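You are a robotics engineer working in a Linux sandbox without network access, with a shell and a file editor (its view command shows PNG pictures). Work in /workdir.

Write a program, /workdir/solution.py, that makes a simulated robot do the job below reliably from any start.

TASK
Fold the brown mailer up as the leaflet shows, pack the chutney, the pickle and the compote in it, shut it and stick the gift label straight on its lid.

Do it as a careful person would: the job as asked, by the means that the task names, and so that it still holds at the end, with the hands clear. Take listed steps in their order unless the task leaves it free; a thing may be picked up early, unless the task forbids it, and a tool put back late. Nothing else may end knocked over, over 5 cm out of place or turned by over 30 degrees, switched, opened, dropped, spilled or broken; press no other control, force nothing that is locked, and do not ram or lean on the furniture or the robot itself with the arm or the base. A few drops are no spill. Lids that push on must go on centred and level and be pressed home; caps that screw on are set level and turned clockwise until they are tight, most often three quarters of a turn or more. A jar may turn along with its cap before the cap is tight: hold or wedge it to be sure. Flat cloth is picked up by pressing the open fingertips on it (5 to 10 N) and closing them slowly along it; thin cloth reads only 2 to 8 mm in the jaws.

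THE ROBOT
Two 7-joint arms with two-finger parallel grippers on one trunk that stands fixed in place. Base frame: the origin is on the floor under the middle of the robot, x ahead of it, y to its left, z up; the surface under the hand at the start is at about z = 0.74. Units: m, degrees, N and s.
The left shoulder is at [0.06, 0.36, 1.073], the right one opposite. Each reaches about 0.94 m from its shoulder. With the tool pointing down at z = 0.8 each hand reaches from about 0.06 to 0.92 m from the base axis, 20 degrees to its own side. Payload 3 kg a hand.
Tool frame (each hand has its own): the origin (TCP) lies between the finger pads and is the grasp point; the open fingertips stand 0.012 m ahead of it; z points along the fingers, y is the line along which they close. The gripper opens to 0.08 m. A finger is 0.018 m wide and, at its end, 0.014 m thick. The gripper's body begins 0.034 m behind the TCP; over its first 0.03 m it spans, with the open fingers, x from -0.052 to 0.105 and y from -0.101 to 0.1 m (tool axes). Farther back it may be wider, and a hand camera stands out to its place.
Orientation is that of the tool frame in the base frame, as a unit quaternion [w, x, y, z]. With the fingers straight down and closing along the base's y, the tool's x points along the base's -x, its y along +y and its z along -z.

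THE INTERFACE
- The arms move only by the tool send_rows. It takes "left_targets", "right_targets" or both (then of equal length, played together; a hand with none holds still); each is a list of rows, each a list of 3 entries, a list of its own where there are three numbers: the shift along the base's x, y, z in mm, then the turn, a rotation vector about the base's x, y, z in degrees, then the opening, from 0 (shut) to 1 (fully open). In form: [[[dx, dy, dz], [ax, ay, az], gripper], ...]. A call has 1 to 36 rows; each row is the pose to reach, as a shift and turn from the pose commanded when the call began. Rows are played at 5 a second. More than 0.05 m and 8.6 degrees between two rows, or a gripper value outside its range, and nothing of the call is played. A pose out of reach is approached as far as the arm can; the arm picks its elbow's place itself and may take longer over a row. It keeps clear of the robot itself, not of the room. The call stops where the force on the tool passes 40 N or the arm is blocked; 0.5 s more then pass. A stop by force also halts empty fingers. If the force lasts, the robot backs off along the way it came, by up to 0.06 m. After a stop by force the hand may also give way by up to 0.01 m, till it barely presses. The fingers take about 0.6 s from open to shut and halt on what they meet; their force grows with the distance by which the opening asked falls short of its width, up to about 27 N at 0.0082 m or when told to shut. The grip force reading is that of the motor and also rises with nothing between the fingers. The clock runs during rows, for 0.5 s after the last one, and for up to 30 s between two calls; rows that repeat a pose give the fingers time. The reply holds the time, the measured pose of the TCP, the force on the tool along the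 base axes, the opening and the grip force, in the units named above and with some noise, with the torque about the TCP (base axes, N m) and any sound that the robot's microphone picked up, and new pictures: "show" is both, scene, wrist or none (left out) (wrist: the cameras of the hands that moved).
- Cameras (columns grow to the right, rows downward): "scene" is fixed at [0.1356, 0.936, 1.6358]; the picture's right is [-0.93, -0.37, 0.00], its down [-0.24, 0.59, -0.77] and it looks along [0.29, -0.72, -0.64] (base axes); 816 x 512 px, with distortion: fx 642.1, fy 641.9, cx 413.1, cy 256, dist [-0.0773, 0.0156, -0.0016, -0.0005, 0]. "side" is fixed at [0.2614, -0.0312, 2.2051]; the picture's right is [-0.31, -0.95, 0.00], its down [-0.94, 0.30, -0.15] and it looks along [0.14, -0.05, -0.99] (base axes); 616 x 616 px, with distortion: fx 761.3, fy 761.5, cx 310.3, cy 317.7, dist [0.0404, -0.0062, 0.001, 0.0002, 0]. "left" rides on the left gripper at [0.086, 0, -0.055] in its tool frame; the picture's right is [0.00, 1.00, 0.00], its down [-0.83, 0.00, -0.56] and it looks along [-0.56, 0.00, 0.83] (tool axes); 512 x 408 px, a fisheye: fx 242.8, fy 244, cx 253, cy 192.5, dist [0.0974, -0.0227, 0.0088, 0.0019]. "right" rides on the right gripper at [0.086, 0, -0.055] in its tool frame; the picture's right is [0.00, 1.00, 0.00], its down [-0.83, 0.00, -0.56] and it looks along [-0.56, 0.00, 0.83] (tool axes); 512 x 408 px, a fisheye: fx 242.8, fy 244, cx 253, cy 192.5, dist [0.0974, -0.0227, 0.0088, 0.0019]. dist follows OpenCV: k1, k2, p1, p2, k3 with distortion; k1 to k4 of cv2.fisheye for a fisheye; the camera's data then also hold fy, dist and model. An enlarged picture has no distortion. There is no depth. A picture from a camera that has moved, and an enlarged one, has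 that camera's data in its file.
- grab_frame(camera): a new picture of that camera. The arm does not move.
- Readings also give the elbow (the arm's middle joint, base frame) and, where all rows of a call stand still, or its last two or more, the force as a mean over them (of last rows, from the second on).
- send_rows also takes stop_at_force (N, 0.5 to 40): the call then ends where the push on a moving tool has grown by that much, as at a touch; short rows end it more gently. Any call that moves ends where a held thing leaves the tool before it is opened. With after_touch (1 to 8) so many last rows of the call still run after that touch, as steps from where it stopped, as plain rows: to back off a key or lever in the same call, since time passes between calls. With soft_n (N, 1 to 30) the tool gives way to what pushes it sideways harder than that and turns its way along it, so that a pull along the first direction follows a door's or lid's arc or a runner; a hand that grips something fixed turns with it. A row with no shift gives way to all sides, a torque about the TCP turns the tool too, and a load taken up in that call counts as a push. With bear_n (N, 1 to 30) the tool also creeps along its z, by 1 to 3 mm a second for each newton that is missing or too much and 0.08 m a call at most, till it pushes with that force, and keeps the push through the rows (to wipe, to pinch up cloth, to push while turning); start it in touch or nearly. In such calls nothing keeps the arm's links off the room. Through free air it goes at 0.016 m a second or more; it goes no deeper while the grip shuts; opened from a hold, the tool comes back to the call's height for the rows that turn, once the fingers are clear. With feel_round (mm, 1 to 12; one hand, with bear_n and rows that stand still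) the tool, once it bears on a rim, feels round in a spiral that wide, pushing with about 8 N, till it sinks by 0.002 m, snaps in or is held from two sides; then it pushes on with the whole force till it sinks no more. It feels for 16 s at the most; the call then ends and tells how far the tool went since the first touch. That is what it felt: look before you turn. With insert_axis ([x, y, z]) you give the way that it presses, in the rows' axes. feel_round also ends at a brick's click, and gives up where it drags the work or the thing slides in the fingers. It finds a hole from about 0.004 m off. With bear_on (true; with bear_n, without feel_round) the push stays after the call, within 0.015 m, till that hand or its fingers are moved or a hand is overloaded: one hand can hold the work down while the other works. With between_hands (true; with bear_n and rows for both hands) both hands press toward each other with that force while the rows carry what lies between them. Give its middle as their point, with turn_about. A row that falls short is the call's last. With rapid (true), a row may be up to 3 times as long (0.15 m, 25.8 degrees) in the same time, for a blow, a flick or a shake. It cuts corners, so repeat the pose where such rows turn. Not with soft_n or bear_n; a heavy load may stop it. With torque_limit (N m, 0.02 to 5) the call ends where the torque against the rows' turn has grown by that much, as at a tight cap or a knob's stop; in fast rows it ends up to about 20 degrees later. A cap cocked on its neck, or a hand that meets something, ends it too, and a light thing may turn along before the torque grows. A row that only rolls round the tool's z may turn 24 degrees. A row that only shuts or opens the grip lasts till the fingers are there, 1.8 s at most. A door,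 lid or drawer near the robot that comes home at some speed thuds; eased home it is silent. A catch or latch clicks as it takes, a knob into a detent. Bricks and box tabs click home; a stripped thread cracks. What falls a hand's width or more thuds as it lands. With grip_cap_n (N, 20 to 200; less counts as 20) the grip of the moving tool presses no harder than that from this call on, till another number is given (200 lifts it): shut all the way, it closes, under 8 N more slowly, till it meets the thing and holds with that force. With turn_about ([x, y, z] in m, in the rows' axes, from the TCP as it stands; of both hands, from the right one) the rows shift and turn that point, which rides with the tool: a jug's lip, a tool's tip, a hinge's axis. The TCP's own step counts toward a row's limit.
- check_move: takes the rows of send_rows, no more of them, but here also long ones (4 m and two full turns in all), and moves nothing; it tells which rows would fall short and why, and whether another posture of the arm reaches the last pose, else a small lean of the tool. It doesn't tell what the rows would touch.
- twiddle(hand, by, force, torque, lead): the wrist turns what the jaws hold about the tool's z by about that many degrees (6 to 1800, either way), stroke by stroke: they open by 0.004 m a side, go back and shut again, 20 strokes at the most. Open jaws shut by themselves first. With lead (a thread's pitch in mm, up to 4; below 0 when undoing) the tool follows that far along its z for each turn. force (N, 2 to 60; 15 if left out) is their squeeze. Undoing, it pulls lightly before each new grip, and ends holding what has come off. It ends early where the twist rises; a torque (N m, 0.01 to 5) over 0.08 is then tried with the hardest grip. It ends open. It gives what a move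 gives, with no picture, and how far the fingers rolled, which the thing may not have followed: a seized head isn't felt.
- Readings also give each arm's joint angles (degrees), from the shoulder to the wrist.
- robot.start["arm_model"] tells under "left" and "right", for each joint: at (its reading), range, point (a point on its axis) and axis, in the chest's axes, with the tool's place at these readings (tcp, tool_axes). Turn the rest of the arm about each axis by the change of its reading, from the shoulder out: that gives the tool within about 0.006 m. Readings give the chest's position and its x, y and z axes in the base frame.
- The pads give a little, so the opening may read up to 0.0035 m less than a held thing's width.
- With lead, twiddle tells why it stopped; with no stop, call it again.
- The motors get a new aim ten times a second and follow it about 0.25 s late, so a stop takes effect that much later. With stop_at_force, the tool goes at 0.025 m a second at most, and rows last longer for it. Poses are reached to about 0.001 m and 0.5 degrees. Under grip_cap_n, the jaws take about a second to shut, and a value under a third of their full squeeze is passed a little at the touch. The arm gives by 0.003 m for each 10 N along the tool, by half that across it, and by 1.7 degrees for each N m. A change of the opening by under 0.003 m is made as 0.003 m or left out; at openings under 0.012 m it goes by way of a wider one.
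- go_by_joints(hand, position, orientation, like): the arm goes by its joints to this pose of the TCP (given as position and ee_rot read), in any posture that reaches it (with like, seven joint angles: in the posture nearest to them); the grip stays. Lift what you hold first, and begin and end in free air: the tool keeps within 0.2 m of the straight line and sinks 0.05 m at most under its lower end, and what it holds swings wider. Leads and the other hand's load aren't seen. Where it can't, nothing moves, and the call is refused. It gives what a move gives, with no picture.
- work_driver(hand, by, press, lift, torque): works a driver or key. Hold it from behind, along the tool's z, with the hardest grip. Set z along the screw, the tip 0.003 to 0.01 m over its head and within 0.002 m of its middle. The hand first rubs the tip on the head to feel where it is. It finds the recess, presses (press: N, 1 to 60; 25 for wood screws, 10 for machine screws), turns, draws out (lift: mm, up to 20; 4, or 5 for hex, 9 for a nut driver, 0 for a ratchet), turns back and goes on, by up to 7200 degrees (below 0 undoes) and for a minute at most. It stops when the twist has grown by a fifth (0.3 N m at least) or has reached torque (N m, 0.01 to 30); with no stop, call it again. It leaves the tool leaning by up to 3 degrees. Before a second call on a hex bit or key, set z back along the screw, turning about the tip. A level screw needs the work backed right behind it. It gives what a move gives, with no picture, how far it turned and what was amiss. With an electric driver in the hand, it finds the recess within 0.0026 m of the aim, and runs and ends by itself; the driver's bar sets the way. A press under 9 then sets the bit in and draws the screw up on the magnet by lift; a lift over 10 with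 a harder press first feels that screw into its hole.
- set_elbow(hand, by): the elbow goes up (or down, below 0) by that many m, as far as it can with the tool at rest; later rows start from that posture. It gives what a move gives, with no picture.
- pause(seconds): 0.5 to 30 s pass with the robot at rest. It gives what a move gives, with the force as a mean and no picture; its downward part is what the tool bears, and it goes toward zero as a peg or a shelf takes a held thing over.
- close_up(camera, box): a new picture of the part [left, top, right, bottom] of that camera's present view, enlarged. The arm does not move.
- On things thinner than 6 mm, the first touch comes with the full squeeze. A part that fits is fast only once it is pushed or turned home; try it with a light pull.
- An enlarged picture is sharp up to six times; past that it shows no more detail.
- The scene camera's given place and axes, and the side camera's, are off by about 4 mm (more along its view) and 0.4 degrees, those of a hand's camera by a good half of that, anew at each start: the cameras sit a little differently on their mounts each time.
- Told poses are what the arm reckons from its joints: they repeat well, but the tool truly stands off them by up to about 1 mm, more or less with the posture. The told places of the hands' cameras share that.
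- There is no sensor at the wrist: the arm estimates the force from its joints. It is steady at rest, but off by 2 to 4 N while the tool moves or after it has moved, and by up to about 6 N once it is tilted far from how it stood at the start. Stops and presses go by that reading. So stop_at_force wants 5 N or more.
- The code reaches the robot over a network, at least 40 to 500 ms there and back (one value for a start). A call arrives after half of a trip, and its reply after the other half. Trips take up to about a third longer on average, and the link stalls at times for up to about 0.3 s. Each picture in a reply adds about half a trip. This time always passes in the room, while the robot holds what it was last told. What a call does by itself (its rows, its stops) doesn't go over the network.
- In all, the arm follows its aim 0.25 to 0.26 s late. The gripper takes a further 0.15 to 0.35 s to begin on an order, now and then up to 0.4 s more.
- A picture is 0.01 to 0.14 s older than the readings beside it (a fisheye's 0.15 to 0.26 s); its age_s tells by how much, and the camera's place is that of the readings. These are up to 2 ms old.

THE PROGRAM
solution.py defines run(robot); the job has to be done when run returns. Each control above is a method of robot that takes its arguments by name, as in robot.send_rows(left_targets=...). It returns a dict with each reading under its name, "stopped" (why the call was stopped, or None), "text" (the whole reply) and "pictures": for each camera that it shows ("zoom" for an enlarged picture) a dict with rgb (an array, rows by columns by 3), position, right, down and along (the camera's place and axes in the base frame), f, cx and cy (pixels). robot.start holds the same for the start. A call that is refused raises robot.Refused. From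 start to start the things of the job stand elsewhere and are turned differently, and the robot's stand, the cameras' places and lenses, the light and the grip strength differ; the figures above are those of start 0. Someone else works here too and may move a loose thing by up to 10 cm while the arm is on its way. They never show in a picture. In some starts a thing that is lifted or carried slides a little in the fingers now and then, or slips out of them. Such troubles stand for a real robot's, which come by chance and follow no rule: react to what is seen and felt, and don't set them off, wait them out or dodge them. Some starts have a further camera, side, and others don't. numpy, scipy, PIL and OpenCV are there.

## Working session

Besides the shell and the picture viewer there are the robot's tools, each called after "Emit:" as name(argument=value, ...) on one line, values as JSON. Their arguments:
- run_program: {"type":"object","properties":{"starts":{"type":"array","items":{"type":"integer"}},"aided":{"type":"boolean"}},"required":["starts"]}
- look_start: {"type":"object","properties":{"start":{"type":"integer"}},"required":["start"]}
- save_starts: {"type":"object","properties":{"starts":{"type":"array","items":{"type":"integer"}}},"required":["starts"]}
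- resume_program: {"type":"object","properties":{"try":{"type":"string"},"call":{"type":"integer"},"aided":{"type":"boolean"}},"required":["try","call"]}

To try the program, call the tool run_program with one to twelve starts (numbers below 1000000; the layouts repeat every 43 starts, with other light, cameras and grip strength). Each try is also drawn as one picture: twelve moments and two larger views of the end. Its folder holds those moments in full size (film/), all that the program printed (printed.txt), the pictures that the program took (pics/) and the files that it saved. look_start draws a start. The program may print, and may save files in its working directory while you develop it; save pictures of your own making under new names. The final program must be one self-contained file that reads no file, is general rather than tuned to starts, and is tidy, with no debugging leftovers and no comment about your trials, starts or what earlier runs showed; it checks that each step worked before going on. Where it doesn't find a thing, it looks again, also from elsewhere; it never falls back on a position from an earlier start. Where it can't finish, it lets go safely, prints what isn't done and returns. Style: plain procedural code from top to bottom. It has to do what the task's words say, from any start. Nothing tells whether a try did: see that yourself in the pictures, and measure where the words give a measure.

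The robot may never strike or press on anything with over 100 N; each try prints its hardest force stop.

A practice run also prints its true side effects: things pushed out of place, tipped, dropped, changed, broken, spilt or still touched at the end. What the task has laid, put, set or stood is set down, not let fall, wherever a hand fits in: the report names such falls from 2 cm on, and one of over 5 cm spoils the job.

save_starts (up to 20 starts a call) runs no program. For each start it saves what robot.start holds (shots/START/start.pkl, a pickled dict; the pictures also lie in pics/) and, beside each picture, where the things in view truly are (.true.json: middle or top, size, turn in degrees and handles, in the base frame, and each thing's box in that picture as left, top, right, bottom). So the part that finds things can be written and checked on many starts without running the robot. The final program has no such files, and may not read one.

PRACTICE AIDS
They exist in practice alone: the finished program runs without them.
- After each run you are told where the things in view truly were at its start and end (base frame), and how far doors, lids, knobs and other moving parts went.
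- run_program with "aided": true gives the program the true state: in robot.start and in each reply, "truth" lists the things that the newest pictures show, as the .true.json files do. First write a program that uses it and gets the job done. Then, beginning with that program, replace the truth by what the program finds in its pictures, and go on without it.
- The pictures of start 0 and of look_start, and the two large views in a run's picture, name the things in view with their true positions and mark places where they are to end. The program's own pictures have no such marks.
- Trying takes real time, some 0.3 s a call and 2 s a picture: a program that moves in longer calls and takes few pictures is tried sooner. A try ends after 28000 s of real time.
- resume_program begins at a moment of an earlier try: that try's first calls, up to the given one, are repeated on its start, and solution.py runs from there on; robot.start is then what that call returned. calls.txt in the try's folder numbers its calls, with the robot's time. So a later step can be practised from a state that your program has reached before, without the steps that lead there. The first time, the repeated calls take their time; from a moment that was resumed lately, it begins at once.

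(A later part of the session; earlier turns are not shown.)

```bash
cd /workdir && ls && wc -l src/*.py
```

```text
__pycache__
counter.txt
dev
mk.sh
pics
runs
shots
solution.py
src
src_bak12
src_bak13
src_bak14
src_bak15
start0
tools
view
  124 src/dbg.py
   75 src/p0_base.py
   68 src/p1_model.py
  155 src/p2_vision.py
   57 src/p2b_things.py
  274 src/p3_robot.py
  157 src/p4_place.py
  149 src/p5_clear.py
  332 src/p6_fold.py
  190 src/p7_pack.py
  145 src/p8_label.py
   16 src/p9_run.py
   14 src/x_drag.py
   16 src/x_hold.py
    8 src/x_label.py
   22 src/x_latch.py
   21 src/x_prong.py
   16 src/x_scan.py
   19 src/x_slide.py
   18 src/x_survey.py
 1876 total
```

```bash
cd /workdir && cat src/p7_pack.py src/p5_clear.py
```

```text
# ---------------------------------------------------------------- packing

PACKING = {'chutney': (4, 0), 'pickle': (-24, 30), 'compote': (-24, -33)}  # where the fingers fit beside each jar


def shift_tray():
    """Take the tray by its right wall and slide it to where the lid and the label are in easy reach."""
    places = np.array([(x, y, 0) for x in range(440, 541, 5) for y in np.arange(-200, 1, 10) + S['place'][1]])
    tray = np.array([to_world(rectangle(-67, 67, -110, 110), place) for place in places])
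    goal = places[np.argmin(shortfall('inland', tray, 15) + shortfall('clearance', tray, 80)
                            + np.linalg.norm(places[:, :2] - (465, 30), axis=1) / 10)]
    for _ in range(3):
        if (abs(S['place'] - goal) < (15, 30, 5)).all():
            return
        hover('right', finger_pose('right', -15, 105, 45, 45, finger=0))
        move('right', finger_pose('right', -15, 105, 45, 45, finger=0))
        set_jaws('right', 0)
        S['place'] = goal
        move('right', finger_pose('right', -15, 105, 45, 0, finger=0), speed=60)
        set_jaws('right', 45)
        inspect('right', -20, 270)


def round_the_wing(place):
    """Take the empty left hand to above a place, keeping clear of the lid's upright wing."""
    start, goal = to_box([S['left'][0], vec(*place[:2], TABLE)])[:, :2]
    corners = [(x, max(y, 290)) for x, y in (start, goal) if max(start[0], goal[0]) > 0]
    rise_to('left', TABLE + 140)
    move('left', *(pose_at((*point, 140), DOWN, 80) for point in corners + [goal]), speed=220)
    raise_elbow('left')


def jars_in_box():
    """How many jars stand in the tray."""
    round_the_wing(to_world((-15, 0, 0)))
    seen = find_jars(look('left')[0], S['place'], 140, 1, JAR_HEIGHT + 3)
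    return sum((abs(to_box((x, y, TABLE))[:2]) < (50, 85)).all() for x, y, _ in seen)


def push_jar(start, end, opening):
    """Lower the fingertips into the tray at `start` and push on to `end`."""
    move('left', pose_at((*start, 62), DOWN, opening))
    move('left', pose_at((*start, 30), DOWN, opening), pose_at((*end, 30), DOWN, opening), speed=60)
    back = 0.75 * vec(*end) + 0.25 * vec(*start)
    move('left', pose_at((*back, 32), DOWN, opening), pose_at((*back, 90), DOWN, opening))


def pack_jar(name):
    """Fetch a jar, lift it over the left wall and stand it in the tray."""
    before, upright = jars_in_box(), (S['place'][2], 0)
    for _ in range(5):
        round_the_wing(S['jars'][name])
        lean = pick_jar(name)
        if lean:  # a leaning hand doesn't fit in the tray
            put_aside(name, lean, [S['place']])
        elif carry_jar(name, to_world((-30, 290, 0)), upright):
            observe(['right'])
            if holds_jar() and move('left', pose_at((-30, 170, GRIP_HEIGHT + 15)), pose_at((-30, 160, 120)),
                                    pose_at((*PACKING[name], 120)), speed=220):
                set_jar_down(to_world((*PACKING[name], 0)), 3, upright, 60)
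            S['jars'][name][:2] = S['left'][0][:2]
            if jars_in_box() > before:
                return
    raise RuntimeError(f'the {name} is not in the box')


def pack():
    go_by_joints('left', pose_at((-20, 300, 200), DOWN, 80), 0)
    shift_tray()
    hover('right', finger_pose('right', -20, 345, 170, 80, finger=0))
    pack_jar('chutney')
    push_jar((-42, 0), (0, 0), 24)
    pack_jar('pickle')
    push_jar((-24, -18), (-24, 15), 0)
    pack_jar('compote')


# ---------------------------------------------------------------- shutting the lid

LID_HINGE, LID_LENGTH = vec(66.5, 70.5), 130  # x and z of the hinge


def side_pose(hand, x, y, z, opening, thickness=0):
    """The hand lies level and comes from its own side; the front finger's tip is at this point."""
    side = SIDE[hand]
    return pose_at((x, side * y, z), rx(-side * 90) @ rz(90 * side) @ DOWN, opening,
                   (0, side * (opening / 2 + thickness), 12))


def top_pose(x, z, opening, lean=0, thickness=0, y=0, finger=1):
    """The left hand closes along the box's x; its front (1) or back (-1) finger's tip is at this point."""
    return pose_at((x, y, z), ry(lean) @ rz(-90) @ DOWN, opening, (0, -finger * (opening / 2 + thickness), 12))


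def outer_face(angle, length):
    """A point on the outer face of a flap of the upright lid, which is bent toward the robot by `angle`."""
    return length * along(angle + 90) + 1.5 * along(angle)


def clamp_wing(hand):
    """Sweep the wing round and squeeze it flat on the lid."""
    def behind(angle, length, opening, thickness=0):
        return side_pose(hand, *(vec(66.5, 97) + outer_face(angle, length)), 155, opening, thickness)

    go_by_joints(hand, side_pose(hand, 95, 280, 230, S[hand][2], 14), 10)
    move(hand, side_pose(hand, 95, 200, 155, 60, 14), side_pose(hand, 95, 142, 155, 60, 14))
    move(hand, *(behind(angle, 47, 60, 14) for angle in range(0, 91, 15)),
         *(behind(*step) for step in ((100, 35, 60), (115, 37, 55), (130, 38, 48), (145, 38, 38), (160, 38, 26),
                                      (170, 38, 14))), side_pose(hand, 66.5, 59, 155, 0), speed=80, dwell=3)
    return gap(hand) > 4.5


def release_wing(hand):
    move(hand, side_pose(hand, 51.5, 59, 155, 30), side_pose(hand, 36.5, 59, 155, 60), dwell=1)
    move(hand, side_pose(hand, 36.5, 200, 155, 60))


def straighten_wing():
    """The long squeeze leaves the right wing bent too far in; a finger round its edge draws it back."""
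    def hook(x, y, yaw=37):
        return pose_at((x, -y, 150), rz(-yaw) @ rx(80) @ rz(-90) @ DOWN, 0, (0, 14, 12))

    if move('right', hook(-25, 130, 10), hook(-25, 50), hook(21, 50)):
        move('right', hook(21, 79), speed=50, dwell=1)
        move('right', hook(0, 79))
    move('right', hook(-25, 79), hook(-25, 130, 10), side_pose('right', 36.5, 280, 230, 0))


def hold_tuck_flap():
    hover('left', top_pose(31.5, 305, 70, y=290))
    move('left', top_pose(31.5, 305, 70), top_pose(31.5, 235, 70), speed=200)
    move('left', top_pose(66.5, 235, 0), dwell=3)
    move('left', top_pose(66.5, 231, 0), speed=20)
    return gap('left') > 1.2


def tuck_claw(lid):
    """The front finger holds the tuck flap bent under, the back finger lies on the lid."""
    tip = outer_face(118, 38) + (0, LID_LENGTH)
    return top_pose(*(LID_HINGE + rz(lid)[:2, :2] @ tip), (1.5 - tip[0]) / cos(50), 50 - lid)


def bend_tuck_flap():
    def behind(angle, length, thickness=0):
        return top_pose(*(LID_HINGE + (0, LID_LENGTH) + outer_face(angle, length)), 70,
                        np.interp(angle, (30, 100), (25, 50)), thickness)

    go_by_joints('left', top_pose(100, 320, S['left'][2], 25, 14, 250), 30)
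    return (move('left', top_pose(100, 320, 70, 25, 14), top_pose(88, 245, 70, 25, 14))
            and move('left', *(behind(angle, 45, 14) for angle in (0, 15, 30, 45)),
                     *(behind(angle, 38) for angle in (55, 70, 85, 100, 118)), tuck_claw(0), speed=80, dwell=2))


def lower_lid():
    """Swing the lid down till the tuck flap is inside the front wall, then press it home."""
    move('left', *map(tuck_claw, np.linspace(0, 55, 8)))
    move('left', *map(tuck_claw, (60, 65, 70)), speed=60)
    reach = np.linalg.norm(tip_of('left', (0, S['left'][2] / 2, 12))[::2] - LID_HINGE)
    move('left', *(top_pose(*(LID_HINGE + outer_face(lid, reach + further)), opening, lean, finger=-1)
                   for lid, further, lean, opening in ((72, 3, -18, 70), (76, 8, -12, 80), (82, 12, -6, 80),
                                                       (87, 16, 0, 80), (90, 16, 0, 80), (94, 16, 0, 80))),
         speed=30, dwell=2)
    rise('left', 70)


def shut():
    hover('left', pose_at((-20, 290, 200), DOWN, 80))
    observe(HANDS)
    if not (hold_tuck_flap() and clamp_wing('right')):
        raise RuntimeError('the right wing could not be creased')
    move('right', side_pose('right', 66.5, 59, 151, 0), speed=20)
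    move('left', top_pose(41.5, 235, 50), dwell=2)
    move('left', top_pose(41.5, 315, 50), top_pose(41.5, 315, 50, y=290), speed=200)
    if not clamp_wing('left'):
        raise RuntimeError('the left wing could not be creased')
    release_wing('left')
    move('left', side_pose('left', 36.5, 280, 230, 60))
    if not bend_tuck_flap():
        raise RuntimeError('the tuck flap could not be bent')
    release_wing('right')
    straighten_wing()
    lower_lid()
    closing = ('lid', 'tuck', 'left wing', 'right wing')
    inspect('left', -20, 200, **dict.fromkeys(closing, 90))
    if min(S['folds'][name] for name in closing) < 78:
        raise RuntimeError('the lid is not shut')
    S['locked'] += closing
    S['folds'].update(dict.fromkeys(closing, 90))


# ---------------------------------------------------------------- making room

GRIP_HEIGHT = 30  # of the fingertips over a jar's foot


def jar_pose(place, height, grip, opening):
    yaw, lean = grip
    return vec(*place[:2], TABLE + height + 12), rz(yaw) @ ry(lean) @ DOWN, opening


def holds_jar():
    return abs(gap('left') - 2 * JAR_RADIUS) < 6


def spot_jars():
    """Update the jars' places from the left hand's camera; gives the names of those seen."""
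    seen = find_jars(look('left')[0], S['left'][0], 240, 1)
    pairs = sorted((np.linalg.norm((jar - known) / (70, 70, 8)), name, number)
                   for name, known in S['jars'].items() for number, jar in enumerate(seen))
    matched = {}
    for distance, name, number in pairs:
        if distance < 3.5 and name not in matched and number not in matched.values():
            matched[name] = number
            S['jars'][name] = vec(*seen[number][:2], S['jars'][name][2])
    return matched


def choose_grip(name, place, leans=(0, 10, 20, 30, -10, -20)):
    """The hand's yaw and lean that keep the open fingers clear of the other jars and the wrist in reach."""
    def merit(grip):
        yaw, lean = grip
        fingers = [place[:2] + along(yaw + 90) * reach for reach in (-47, 47)]
        room = min([np.linalg.norm(finger - jar[:2]) for finger in fingers
                    for other, jar in S['jars'].items() if other != name] + [52])
        return room - 0.03 * abs(yaw) - 0.8 * abs(lean) - 2 * strain(place[:2] + 210 * sin(lean) * along(yaw))

    return max(((yaw, lean) for yaw in range(-75, 76, 15) for lean in leans), key=merit)


def pick_jar(name):
    """Take a jar by its sides with the left hand and lift it a little; gives the hand's lean."""
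    for shift in ((0, 0), (0, 0), (-70, 0), (0, 90), (70, 0), (0, 0), (0, -40), (0, 0)):
        aim = S['jars'][name][:2] + shift
        grip = choose_grip(name, aim)
        hover('left', jar_pose(aim, 130, grip, 80))
        if name not in spot_jars() or np.linalg.norm(S['jars'][name][:2] - aim) > 20:
            continue
        place = S['jars'][name]
        if move('left', jar_pose(place, 70, grip, 80), jar_pose(place, GRIP_HEIGHT, grip, 80), speed=100):
            set_jaws('left', 0)
            if holds_jar():
                rise('left', 15)
            if holds_jar():
                S['carrier'] = 'left'
                return grip[1]
        set_jaws('left', 80)
    raise RuntimeError(f'the {name} could not be picked up')


def carry_jar(name, goal, grip):
    """Carry the held jar to a place; just over the table if a way round the other jars is free. False if it is lost."""
    start, goal, parts = S['jars'][name][:2], goal[:2], np.linspace(0, 1, 14)[:, None]
    vias = plan_grid((start + goal) / 2, 200, 20).reshape(-1, 1, 3)[..., :2]
    ways = np.hstack([start + parts * (vias - start), vias + parts * (goal - vias)])

    def crowding(points, room):
        distances = np.linalg.norm(ways[:, :, None] - points[:, :2], axis=3).min(2, initial=room)
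        return np.minimum(distances[:, 0], distances[:, -1]) - distances.min(1)

    marks = folded(MARK_POINT, MARK_PANEL, S['place'], S['folds'])[::8]
    hindered = crowding(np.array([jar for other, jar in S['jars'].items() if other != name]), 74)
    trouble = (hindered + 3 * crowding(marks[marks[:, 2] > TABLE + 30], 140) + strain(ways).max(1)
               + shortfall('clearance', ways, 80) + shortfall('inland', ways, 35))
    best = np.argmin(100 * trouble + np.linalg.norm(np.diff(ways, axis=1), axis=(1, 2)))
    height = GRIP_HEIGHT + (15 if hindered[best] < 4 else JAR_HEIGHT + 12)
    move('left', *((vec(*point, TABLE + height + 12), S['left'][1], 0) for point in (start, vias[best, 0])),
         jar_pose(goal, height, grip, 0), speed=200)
    S['jars'][name][:2] = S['left'][0][:2]
    return holds_jar()


def set_jar_down(place, floor, grip, opening):
    """Lower the held jar till it stands, and let go; False if it was lost before."""
    if move('left', jar_pose(place, floor + GRIP_HEIGHT + 12, grip, 0)):
        move('left', jar_pose(place, floor + GRIP_HEIGHT - 1, grip, 0), speed=20)
    held = holds_jar()
    set_jaws('left', opening)
    S['carrier'] = None
    return held


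def put_aside(name, lean, route):
    """Stand the held jar on a free spot left of the mailer; False if it was lost on the way."""
    spot = parking_spot(name, route)
    grip = choose_grip(name, spot, [lean])
    return carry_jar(name, spot, grip) and set_jar_down(spot, 0, grip, 80)


def park_jar(name, route):
    for _ in range(3):
        if put_aside(name, pick_jar(name), route):
            return
    raise RuntimeError(f'the {name} could not be moved aside')


def slide_blank(route):
    """Press a fingertip on each side wall and slide the blank along the route."""
    def tips(height):
        return {hand: [pose_at((0, side * 150, height))] for hand, side in SIDE.items()}

    move_both(tips(8))
    S['unloaded'] = {hand: force(hand)[2] for hand in HANDS}
    move_both(tips(0), speed=15)
    for hand in HANDS:
        press_down(hand, 12)
    held = {hand: (to_box(S[hand][0]), rz(-S['place'][2]) @ S[hand][1]) for hand in HANDS}
    move_both({hand: [(to_world(point, place), rz(place[2]) @ rotation, 0) for place in route[1:]]
               for hand, (point, rotation) in held.items()}, speed=22)
    S['place'] = vec(*(measured('left')[0] + measured('right')[0])[:2] / 2, route[-1][2])


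def view_blank():
    for poses in ({hand: [shifted(S[hand], (0, 0, max(TABLE + 150 - S[hand][0][2], 0)))] for hand in HANDS},
                  {hand: [pose_at((0, side * 150, 150))] for hand, side in SIDE.items()}):
        move_both(poses, speed=220)
    observe(HANDS)


def make_room():
    """Move the jars that are in the way, then slide the blank to where both hands can work on it."""
    goal = choose_workplace()
    for _ in range(12):
        route = plan_slide(goal)
        hindering = [name for name, jar in S['jars'].items() if in_the_way(vec(*jar[:2], TABLE)[None], route)[0]]
        if hindering:
            hover('right', (vec(450, -330, TABLE + 220), DOWN, 80))
            for name in hindering:
                park_jar(name, route)
        expected = S['place']
        view_blank()
        if np.linalg.norm(S['place'] - expected) > 15:
            continue
        if (abs(S['place'] - goal) < (8, 12, 2.5)).all():
            return
        slide_blank(plan_slide(goal))
        view_blank()
    raise RuntimeError('the mailer could not be slid to a free place')
```

```bash
cd /workdir && cat src/p0_base.py src/p1_model.py src/p3_robot.py
```

```text
"""Fold the mailer, pack three jars in it, shut it and stick the gift label on its lid.

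Lengths are in mm and angles in degrees. The box frame has its origin on the table under the
middle of the mailer's base, with x toward the lid and y to the left. A hand's pose is a
tuple (TCP position, rotation matrix, opening) in the robot's base frame.
"""
import re

import cv2
import numpy as np
from scipy.optimize import least_squares
from scipy.spatial.transform import Rotation

TABLE = 740.0
HANDS = ('left', 'right')
SIDE = {'left': 1, 'right': -1}
OTHER = {'left': 'right', 'right': 'left'}
DOWN = np.diag([-1.0, 1.0, -1.0])  # fingers down, closing along y, camera on the robot's side
S = {}  # what the program knows: last readings, commanded poses, the mailer's place and folds


# ---------------------------------------------------------------- geometry

def vec(*values):
    return np.array(values, float)


def sin(angle):
    return np.sin(np.radians(angle))


def cos(angle):
    return np.cos(np.radians(angle))


def along(angle):
    return vec(cos(angle), sin(angle))


def turn(rotation_vector):
    return cv2.Rodrigues(np.radians(np.array(rotation_vector, float)))[0]


def rx(angle):
    return turn((angle, 0, 0))


def ry(angle):
    return turn((0, angle, 0))


def rz(angle):
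    return turn((0, 0, angle))


def turn_between(first, second):
    return np.degrees(Rotation.from_matrix(second @ first.T).as_rotvec())


def to_world(points, place=None):
    x, y, yaw = S['place'] if place is None else place
    return np.array(points, float) @ rz(yaw).T + (x, y, TABLE)


def to_box(points, place=None):
    x, y, yaw = S['place'] if place is None else place
    return (np.array(points, float) - (x, y, TABLE)) @ rz(yaw)


def pose_at(point, rotation=DOWN, opening=0, tip=(0, 0, 12)):
    """The pose that puts the tool's point `tip` on a point of the box frame."""
    rotation = rz(S['place'][2]) @ rotation
    return to_world(point) - rotation @ vec(*tip), rotation, opening


# ---------------------------------------------------------------- the mailer's panels

def mirrored(half):
    return half + [(x, -y) for x, y in half[::-1]]


def cut_panels():
    """Each panel of the flat blank: parent, a point on its crease, outward direction, outline."""
    panels = {
        'base': (None, (0, 0), (1, 0), mirrored([(-66.5, 108.5), (66.5, 108.5)])),
        'back': ('base', (66.5, 0), (1, 0), mirrored([(66.5, 104.5), (135.5, 104.5)])),
        'front': ('base', (-66.5, 0), (-1, 0),
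                  mirrored([(-124, 0), (-127.5, 8), (-135.5, 11.5), (-135.5, 104.5), (-66.5, 104.5)])),
        'lid': ('back', (135.5, 0), (1, 0), mirrored([(135.5, 97), (265.5, 97)])),
        'tuck': ('lid', (265.5, 0), (1, 0),
                 mirrored([(265.5, 92), (307, 92), (317, 89.3), (324.3, 82), (327, 72)])),
    }
    ear = [(70.5, 105), (132, 105), (131.5, 141.5), (117, 167), (70.5, 167)]
    inner = [(64, 184.3), (60.8, 251), (47, 251), (47, 253.5), (22, 253.5), (22, 251)]
    wing = [(258.5, 97), (237, 156.5), (193, 156.5), (164, 138.5), (151, 126.5), (144, 117), (139.5, 106),
            (138.5, 97)]
    for hand, side in SIDE.items():
        for name, parent, crease, outline in (
                ('back ear', 'back', 105, ear),
                ('front ear', 'front', 105, [(-x, y) for x, y in ear]),
                ('outer', 'base', 108.5, [(67.5, 108.5), (67.5, 177.5), (-67.5, 177.5), (-67.5, 108.5)]),
                ('ridge', hand + ' outer', 177.5, [(64, 177.5), (64, 184.3), (-64, 184.3), (-64, 177.5)]),
                ('inner', hand + ' ridge', 184.3, inner + [(-x, y) for x, y in inner[::-1]]),
                ('wing', 'lid', 97, wing)):
            panels[hand + ' ' + name] = (parent, (0, side * crease), (0, side),
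                                         [(x, side * y) for x, y in outline])
    return panels


def outline_marks(panels):
    """Points every few mm round each panel: panel number, place and direction of the edge."""
    marks = []
    for number, panel in enumerate(panels.values()):
        corners = np.array(panel[3], float)
        for a, b in zip(corners, np.roll(corners, -1, 0)):
            length = np.linalg.norm(b - a)
            count = int(np.ceil(length / 4))
            marks += [(number, *(a + (b - a) * (i + 0.5) / count), *(b - a) / length) for i in range(count)]
    marks = np.array(marks)
    return marks[:, 0].astype(int), np.pad(marks[:, 1:3], ((0, 0), (0, 1))), np.pad(marks[:, 3:], ((0, 0), (0, 1)))


PANELS = cut_panels()
MARK_PANEL, MARK_POINT, MARK_DIRECTION = outline_marks(PANELS)


def panel_frames(folds):
    """Rotations and shifts that take each panel from the flat blank to its folded place."""
    frames = {None: (np.eye(3), np.zeros(3))}
    for name, (parent, crease, outward, _) in PANELS.items():
        rotation, shift = frames[parent]
        bend = turn(vec(outward[1], -outward[0], 0) * folds[name])
        pivot = vec(*crease, 1.5)
        frames[name] = rotation @ bend, shift + rotation @ (pivot - bend @ pivot)
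    return [np.array([frames[name][i] for name in PANELS]) for i in (0, 1)]


def folded(points, panel, place, folds):
    """Where points of the flat blank, each on the panel of that number, are in the world."""
    rotations, shifts = panel_frames(folds)
    return to_world(np.einsum('nij,nj->ni', rotations[panel], points) + shifts[panel], place)


# ---------------------------------------------------------------- moving the arms

def command(name, **arguments):
    reply = getattr(S['robot'], name)(**arguments)
    if 'left_position' in reply:
        S['last'] = reply
    S['clicks'] += sum(line.count('click') for line in reply['text'].split('\n') if line.startswith('heard'))
    return reply


def measured(hand):
    w, x, y, z = S['last'][hand + '_ee_rot']
    return np.array(S['last'][hand + '_position']) * 1000, Rotation.from_quat([x, y, z, w]).as_matrix()


def adopt_measured(hand):
    S[hand] = (*measured(hand), S[hand][2])


def force(hand):
    return np.array(S['last'][hand + '_contact_force']) @ rz(S['place'][2])


def gap(hand):
    return S['last'][hand + '_opening'] * 1000


def tip_of(hand, tip=(0, 0, 12)):
    position, rotation = measured(hand)
    return to_box(position + rotation @ vec(*tip))


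def shifted(pose, shift=(0, 0, 0), opening=None):
    """The pose moved along the box's axes, maybe with another opening."""
    return pose[0] + rz(S['place'][2]) @ vec(*shift), pose[1], pose[2] if opening is None else opening


def blend(first, second, part):
    return (first[0] + (second[0] - first[0]) * part, turn(turn_between(first[1], second[1]) * part) @ first[1],
            first[2] + (second[2] - first[2]) * part)


def as_rows(hand, poses):
    return [[(position - S[hand][0]).tolist(), turn_between(S[hand][1], rotation).tolist(),
             float(np.clip(opening / 80, 0, 1))] for position, rotation, opening in poses]


def timed(paths, speed):
    """Each hand's poses at five a second along its path."""
    rows = {hand: [] for hand in paths}
    for legs in zip(*(zip([S[hand]] + path, path) for hand, path in paths.items())):
        seconds = max(max(np.linalg.norm(b[0] - a[0]) / speed, np.linalg.norm(turn_between(a[1], b[1])) / 40)
                      for a, b in legs)
        count = max(int(np.ceil(seconds * 5 - 1e-6)), 1)
        for hand, (a, b) in zip(paths, legs):
            rows[hand] += [blend(a, b, (i + 1) / count) for i in range(count)]
    return rows


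def play(rows):
    """Send the rows. If they are cut short, gives the hand at fault and the rows that are left."""
    while any(rows.values()):
        chunk = {hand: poses[:36] for hand, poses in rows.items()}
        reply = command('send_rows', **{hand + '_targets': as_rows(hand, poses) for hand, poses in chunk.items()})
        S.update({hand: poses[-1] for hand, poses in chunk.items()})
        if reply['stopped']:  # the measured pose then counts as the commanded one, for both hands
            for hand in HANDS:
                adopt_measured(hand)
            stop = re.search(r'row (\d+) \((left|right) hand\)', reply['stopped'])
            row, hand = (int(stop[1]), stop[2]) if stop else (1, next(iter(rows)))
            return hand, {hand: poses[row - 1:] for hand, poses in rows.items()}
        short = re.findall(r'^(left|right).*out of reach', reply['text'], re.MULTILINE)
        for hand in short:
            adopt_measured(hand)
        if short:
            return short[0], {}
        rows = {hand: poses[36:] for hand, poses in rows.items()}
    return None, {}


def move_both(paths, speed=150, dwell=0):
    """Play equally long lists of poses, one list a hand. True unless a moving hand stopped or fell short.

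    Two kinds of stop do no harm and the move is taken up again: a jolt on the hand that rests on the work,
    whose hold is then renewed, and card that slips off open fingers.
    """
    resting = {hand: S[hand] for hand in HANDS if hand not in paths}
    paths = {hand: path + path[-1:] * dwell for hand, path in paths.items()}
    for _ in range(12):
        at_fault, paths = play(timed(paths, speed))
        slipped = at_fault and 'left the tool' in (S['last']['stopped'] or '')
        if slipped and at_fault == S['carrier']:
            S['carrier'] = None
        for hand, pose in resting.items():
            if np.linalg.norm(S[hand][0] - pose[0]) > 1.5:
                play(timed({hand: [pose]}, 15))
        if not (at_fault in resting or slipped and S[at_fault][2] > 5):
            break
    return at_fault is None


def move(hand, *poses, **options):
    return move_both({hand: list(poses)}, **options)


def rise(hand, height=90):
    return move(hand, shifted(S[hand], (0, 0, height)))


def rise_to(hand, level):
    if S[hand][0][2] < level:
        rise(hand, level - S[hand][0][2])


def set_jaws(hand, opening, dwell=3):
    return move(hand, shifted(S[hand], opening=opening), dwell=dwell)


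def arm_chain(hand, angles):
    """The TCP's position and rotation, and a point on each joint's axis, for these joint angles."""
    model = S['arm_model'][hand]
    rotation, shift = np.array(S['last']['chest axes']).T, np.array(S['last']['chest position']) * 1000
    joints = []
    for axis, point, change in zip(model['axis'], np.array(model['point']) * 1000, np.array(angles) - model['at']):
        joints.append(rotation @ point + shift)
        bend = turn(np.array(axis) * change)
        rotation, shift = rotation @ bend, shift + rotation @ (point - bend @ point)
    return rotation @ np.array(model['tcp']) * 1000 + shift, rotation @ np.array(model['tool_axes']).T, joints


def from_shoulder(hand, points):
    """Level distance from the hand's shoulder to points of the world."""
    return np.linalg.norm(np.array(points)[..., :2] - S['shoulder'][hand], axis=-1)


def swivel(hand, joints):
    """How far the elbow is swung outward from the upright plane through shoulder and wrist."""
    line, elbow = joints[5] - joints[1], joints[3] - joints[1]
    level = np.cross((0, 0, 1), line)
    upward = np.cross(line, level) / np.linalg.norm(line)
    return SIDE[hand] * np.degrees(np.arctan2(elbow @ level, elbow @ upward))


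def solve_arm(hand, pose, elbow):
    """Joint angles for a pose, clear of their ends and with the elbow swung out by about `elbow`, and their cost."""
    low, high = np.array(S['arm_model'][hand]['range']).T

    def misses(angles):
        position, rotation, joints = arm_chain(hand, angles)
        return np.r_[position - pose[0], 3 * turn_between(pose[1], rotation), 0.1 * (swivel(hand, joints) - elbow),
                     0.3 * np.maximum(18 - np.minimum(angles - low, high - angles), 0)]

    postures = [least_squares(misses, vec(0, 25, -10 * SIDE[hand], 130, 0, 25, roll), bounds=(low + 2, high - 2),
                              max_nfev=60) for roll in (-135, -45, 45)]
    best = min(postures, key=lambda posture: round(posture.cost, 1))
    return best.x, best.cost


def go_by_joints(hand, pose, elbow=20, later=None):
    """Go to a pose in free air, in a posture that leaves the arm room to move on, maybe to a later pose.

    The hand sags and swings on its way to a very different posture, so such a way is taken above everything.
    """
    now, goal = S['last'][hand + '_joint angles'], solve_arm(hand, later or pose, elbow)[0]
    heights = [arm_chain(hand, angles)[0][2] for angles in np.linspace(now, goal, 9)]
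    sag = max(np.linspace(heights[0], heights[-1], 9) - heights)
    level = TABLE + 360 * (sag > 20 or abs(goal - now)[:3].max() > 50)
    rise_to(hand, level)
    above = shifted(pose, (0, 0, max(level - pose[0][2], 0)), S[hand][2])
    x, y, z, w = Rotation.from_matrix(pose[1]).as_quat()
    try:
        command('go_by_joints', hand=hand, position=(above[0] / 1000).tolist(), orientation=[w, x, y, z],
                like=goal.tolist())
        S[hand] = above
    except S['robot'].Refused:
        move(hand, above)
        raise_elbow(hand)
    move(hand, pose)


def in_reach(hand, poses):
    return 'every row is in reach' in command('check_move', **{hand + '_targets': as_rows(hand, poses)})['text']


def look(*hands):
    """Fresh views from the hands' cameras, taken once the arms are at rest."""
    command('pause', seconds=0.5)
    return [make_view(hand, command('grab_frame', camera=hand)['pictures'][hand]) for hand in hands]


def raise_elbow(hand):
    """Rows can let the elbow sink toward the robot's middle or far out; this brings it back up."""
    for _ in range(3):
        if not -20 < swivel(hand, arm_chain(hand, S['last'][hand + '_joint angles'])[2]) < 60:
            command('set_elbow', hand=hand, by=0.3)


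def hover(hand, pose, height=140):
    """Go up, then across to above the pose, with the TCP at least this high over the table."""
    position, rotation, opening = S[hand]
    level = max(TABLE + height, pose[0][2])
    above = vec(*pose[0][:2], level), pose[1], pose[2]
    move(hand, (vec(*position[:2], max(level, position[2])), rotation, opening), above, speed=220)
    raise_elbow(hand)
    if np.linalg.norm(S[hand][0] - above[0]) > 35 and not move(hand, above):
        go_by_joints(hand, above)


def press_down(hand, newtons):
    """Lower the hand till it bears on what is under it with this force."""
    for _ in range(6):
        missing = newtons - (force(hand)[2] - S['unloaded'][hand])
        if abs(missing) < 3:
            return
        move(hand, shifted(S[hand], (0, 0, -np.clip(missing / 3.2, -5, 5))), speed=12)


def touch_down(hand, pose, newtons):
    """From just above a surface, bear on it at this pose."""
    S['unloaded'][hand] = force(hand)[2]
    move(hand, shifted(pose, (0, 0, -newtons / 5)), speed=15)
    press_down(hand, newtons)


def observe(hands, *doubtful):
    """Look at the mailer and update its place and folds; those named may be far from what was expected.

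    If the model fits badly, the mailer is searched for, and the first hand looks again from higher up.
    """
    slack = {name: 3 for name, angle in S['folds'].items() if angle > 3}
    slack.update({name: 0.7 for name in S['locked']}, **dict.fromkeys(doubtful, 8))
    expected, fits = (S['place'], S['folds']), []
    for attempt in range(4):
        if attempt > 1:
            rise(hands[0], 40)
        views = look(*hands)
        S['place'], S['folds'] = expected[0], dict(expected[1])
        if attempt % 2:
            S['place'] = search_mailer(views, 120, 30)
        if doubtful:
            S['place'] = fit_mailer(views, slack)[0]
        for name in doubtful:
            S['folds'][name] = scan_fold(views, name)
        place, folds, _, count, share = fit_mailer(views, slack)
        fits.append((share * (count > 25), place, folds))
        if fits[-1][0] > 0.8:
            break
    share, S['place'], S['folds'] = max(fits, key=lambda fit: fit[0])
    if share < 0.6:
        raise RuntimeError('the mailer is lost from sight')


def let_go():
    """Lower what a hand still carries till it rests, then open both hands and draw them clear."""
    hand = S['carrier']
    if hand:
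        lowered = shifted(S[hand], (0, 0, TABLE + 40 - S[hand][0][2]))
        command('send_rows', stop_at_force=8, **{hand + '_targets': as_rows(hand, timed({hand: [lowered]}, 60)[hand])})
    for hand in HANDS:
        adopt_measured(hand)
    for hand in HANDS:
        set_jaws(hand, min(gap(hand) + 25, 80))
        move(hand, (S[hand][0] - 60 * S[hand][1][:, 2], *S[hand][1:]))
        rise(hand)


def start_up(robot):
    S.update(robot=robot, last=robot.start, arm_model=robot.start['arm_model'], place=vec(500, 0, 0),
             folds=dict.fromkeys(PANELS, 0.0), mount={hand: np.zeros(6) for hand in HANDS}, white={},
             unloaded={}, locked=[], clicks=0, carrier=None)
    S.update({hand: (*measured(hand), gap(hand)) for hand in HANDS})
    S['shoulder'] = {hand: arm_chain(hand, S['arm_model'][hand]['at'])[2][1][:2] for hand in HANDS}
```

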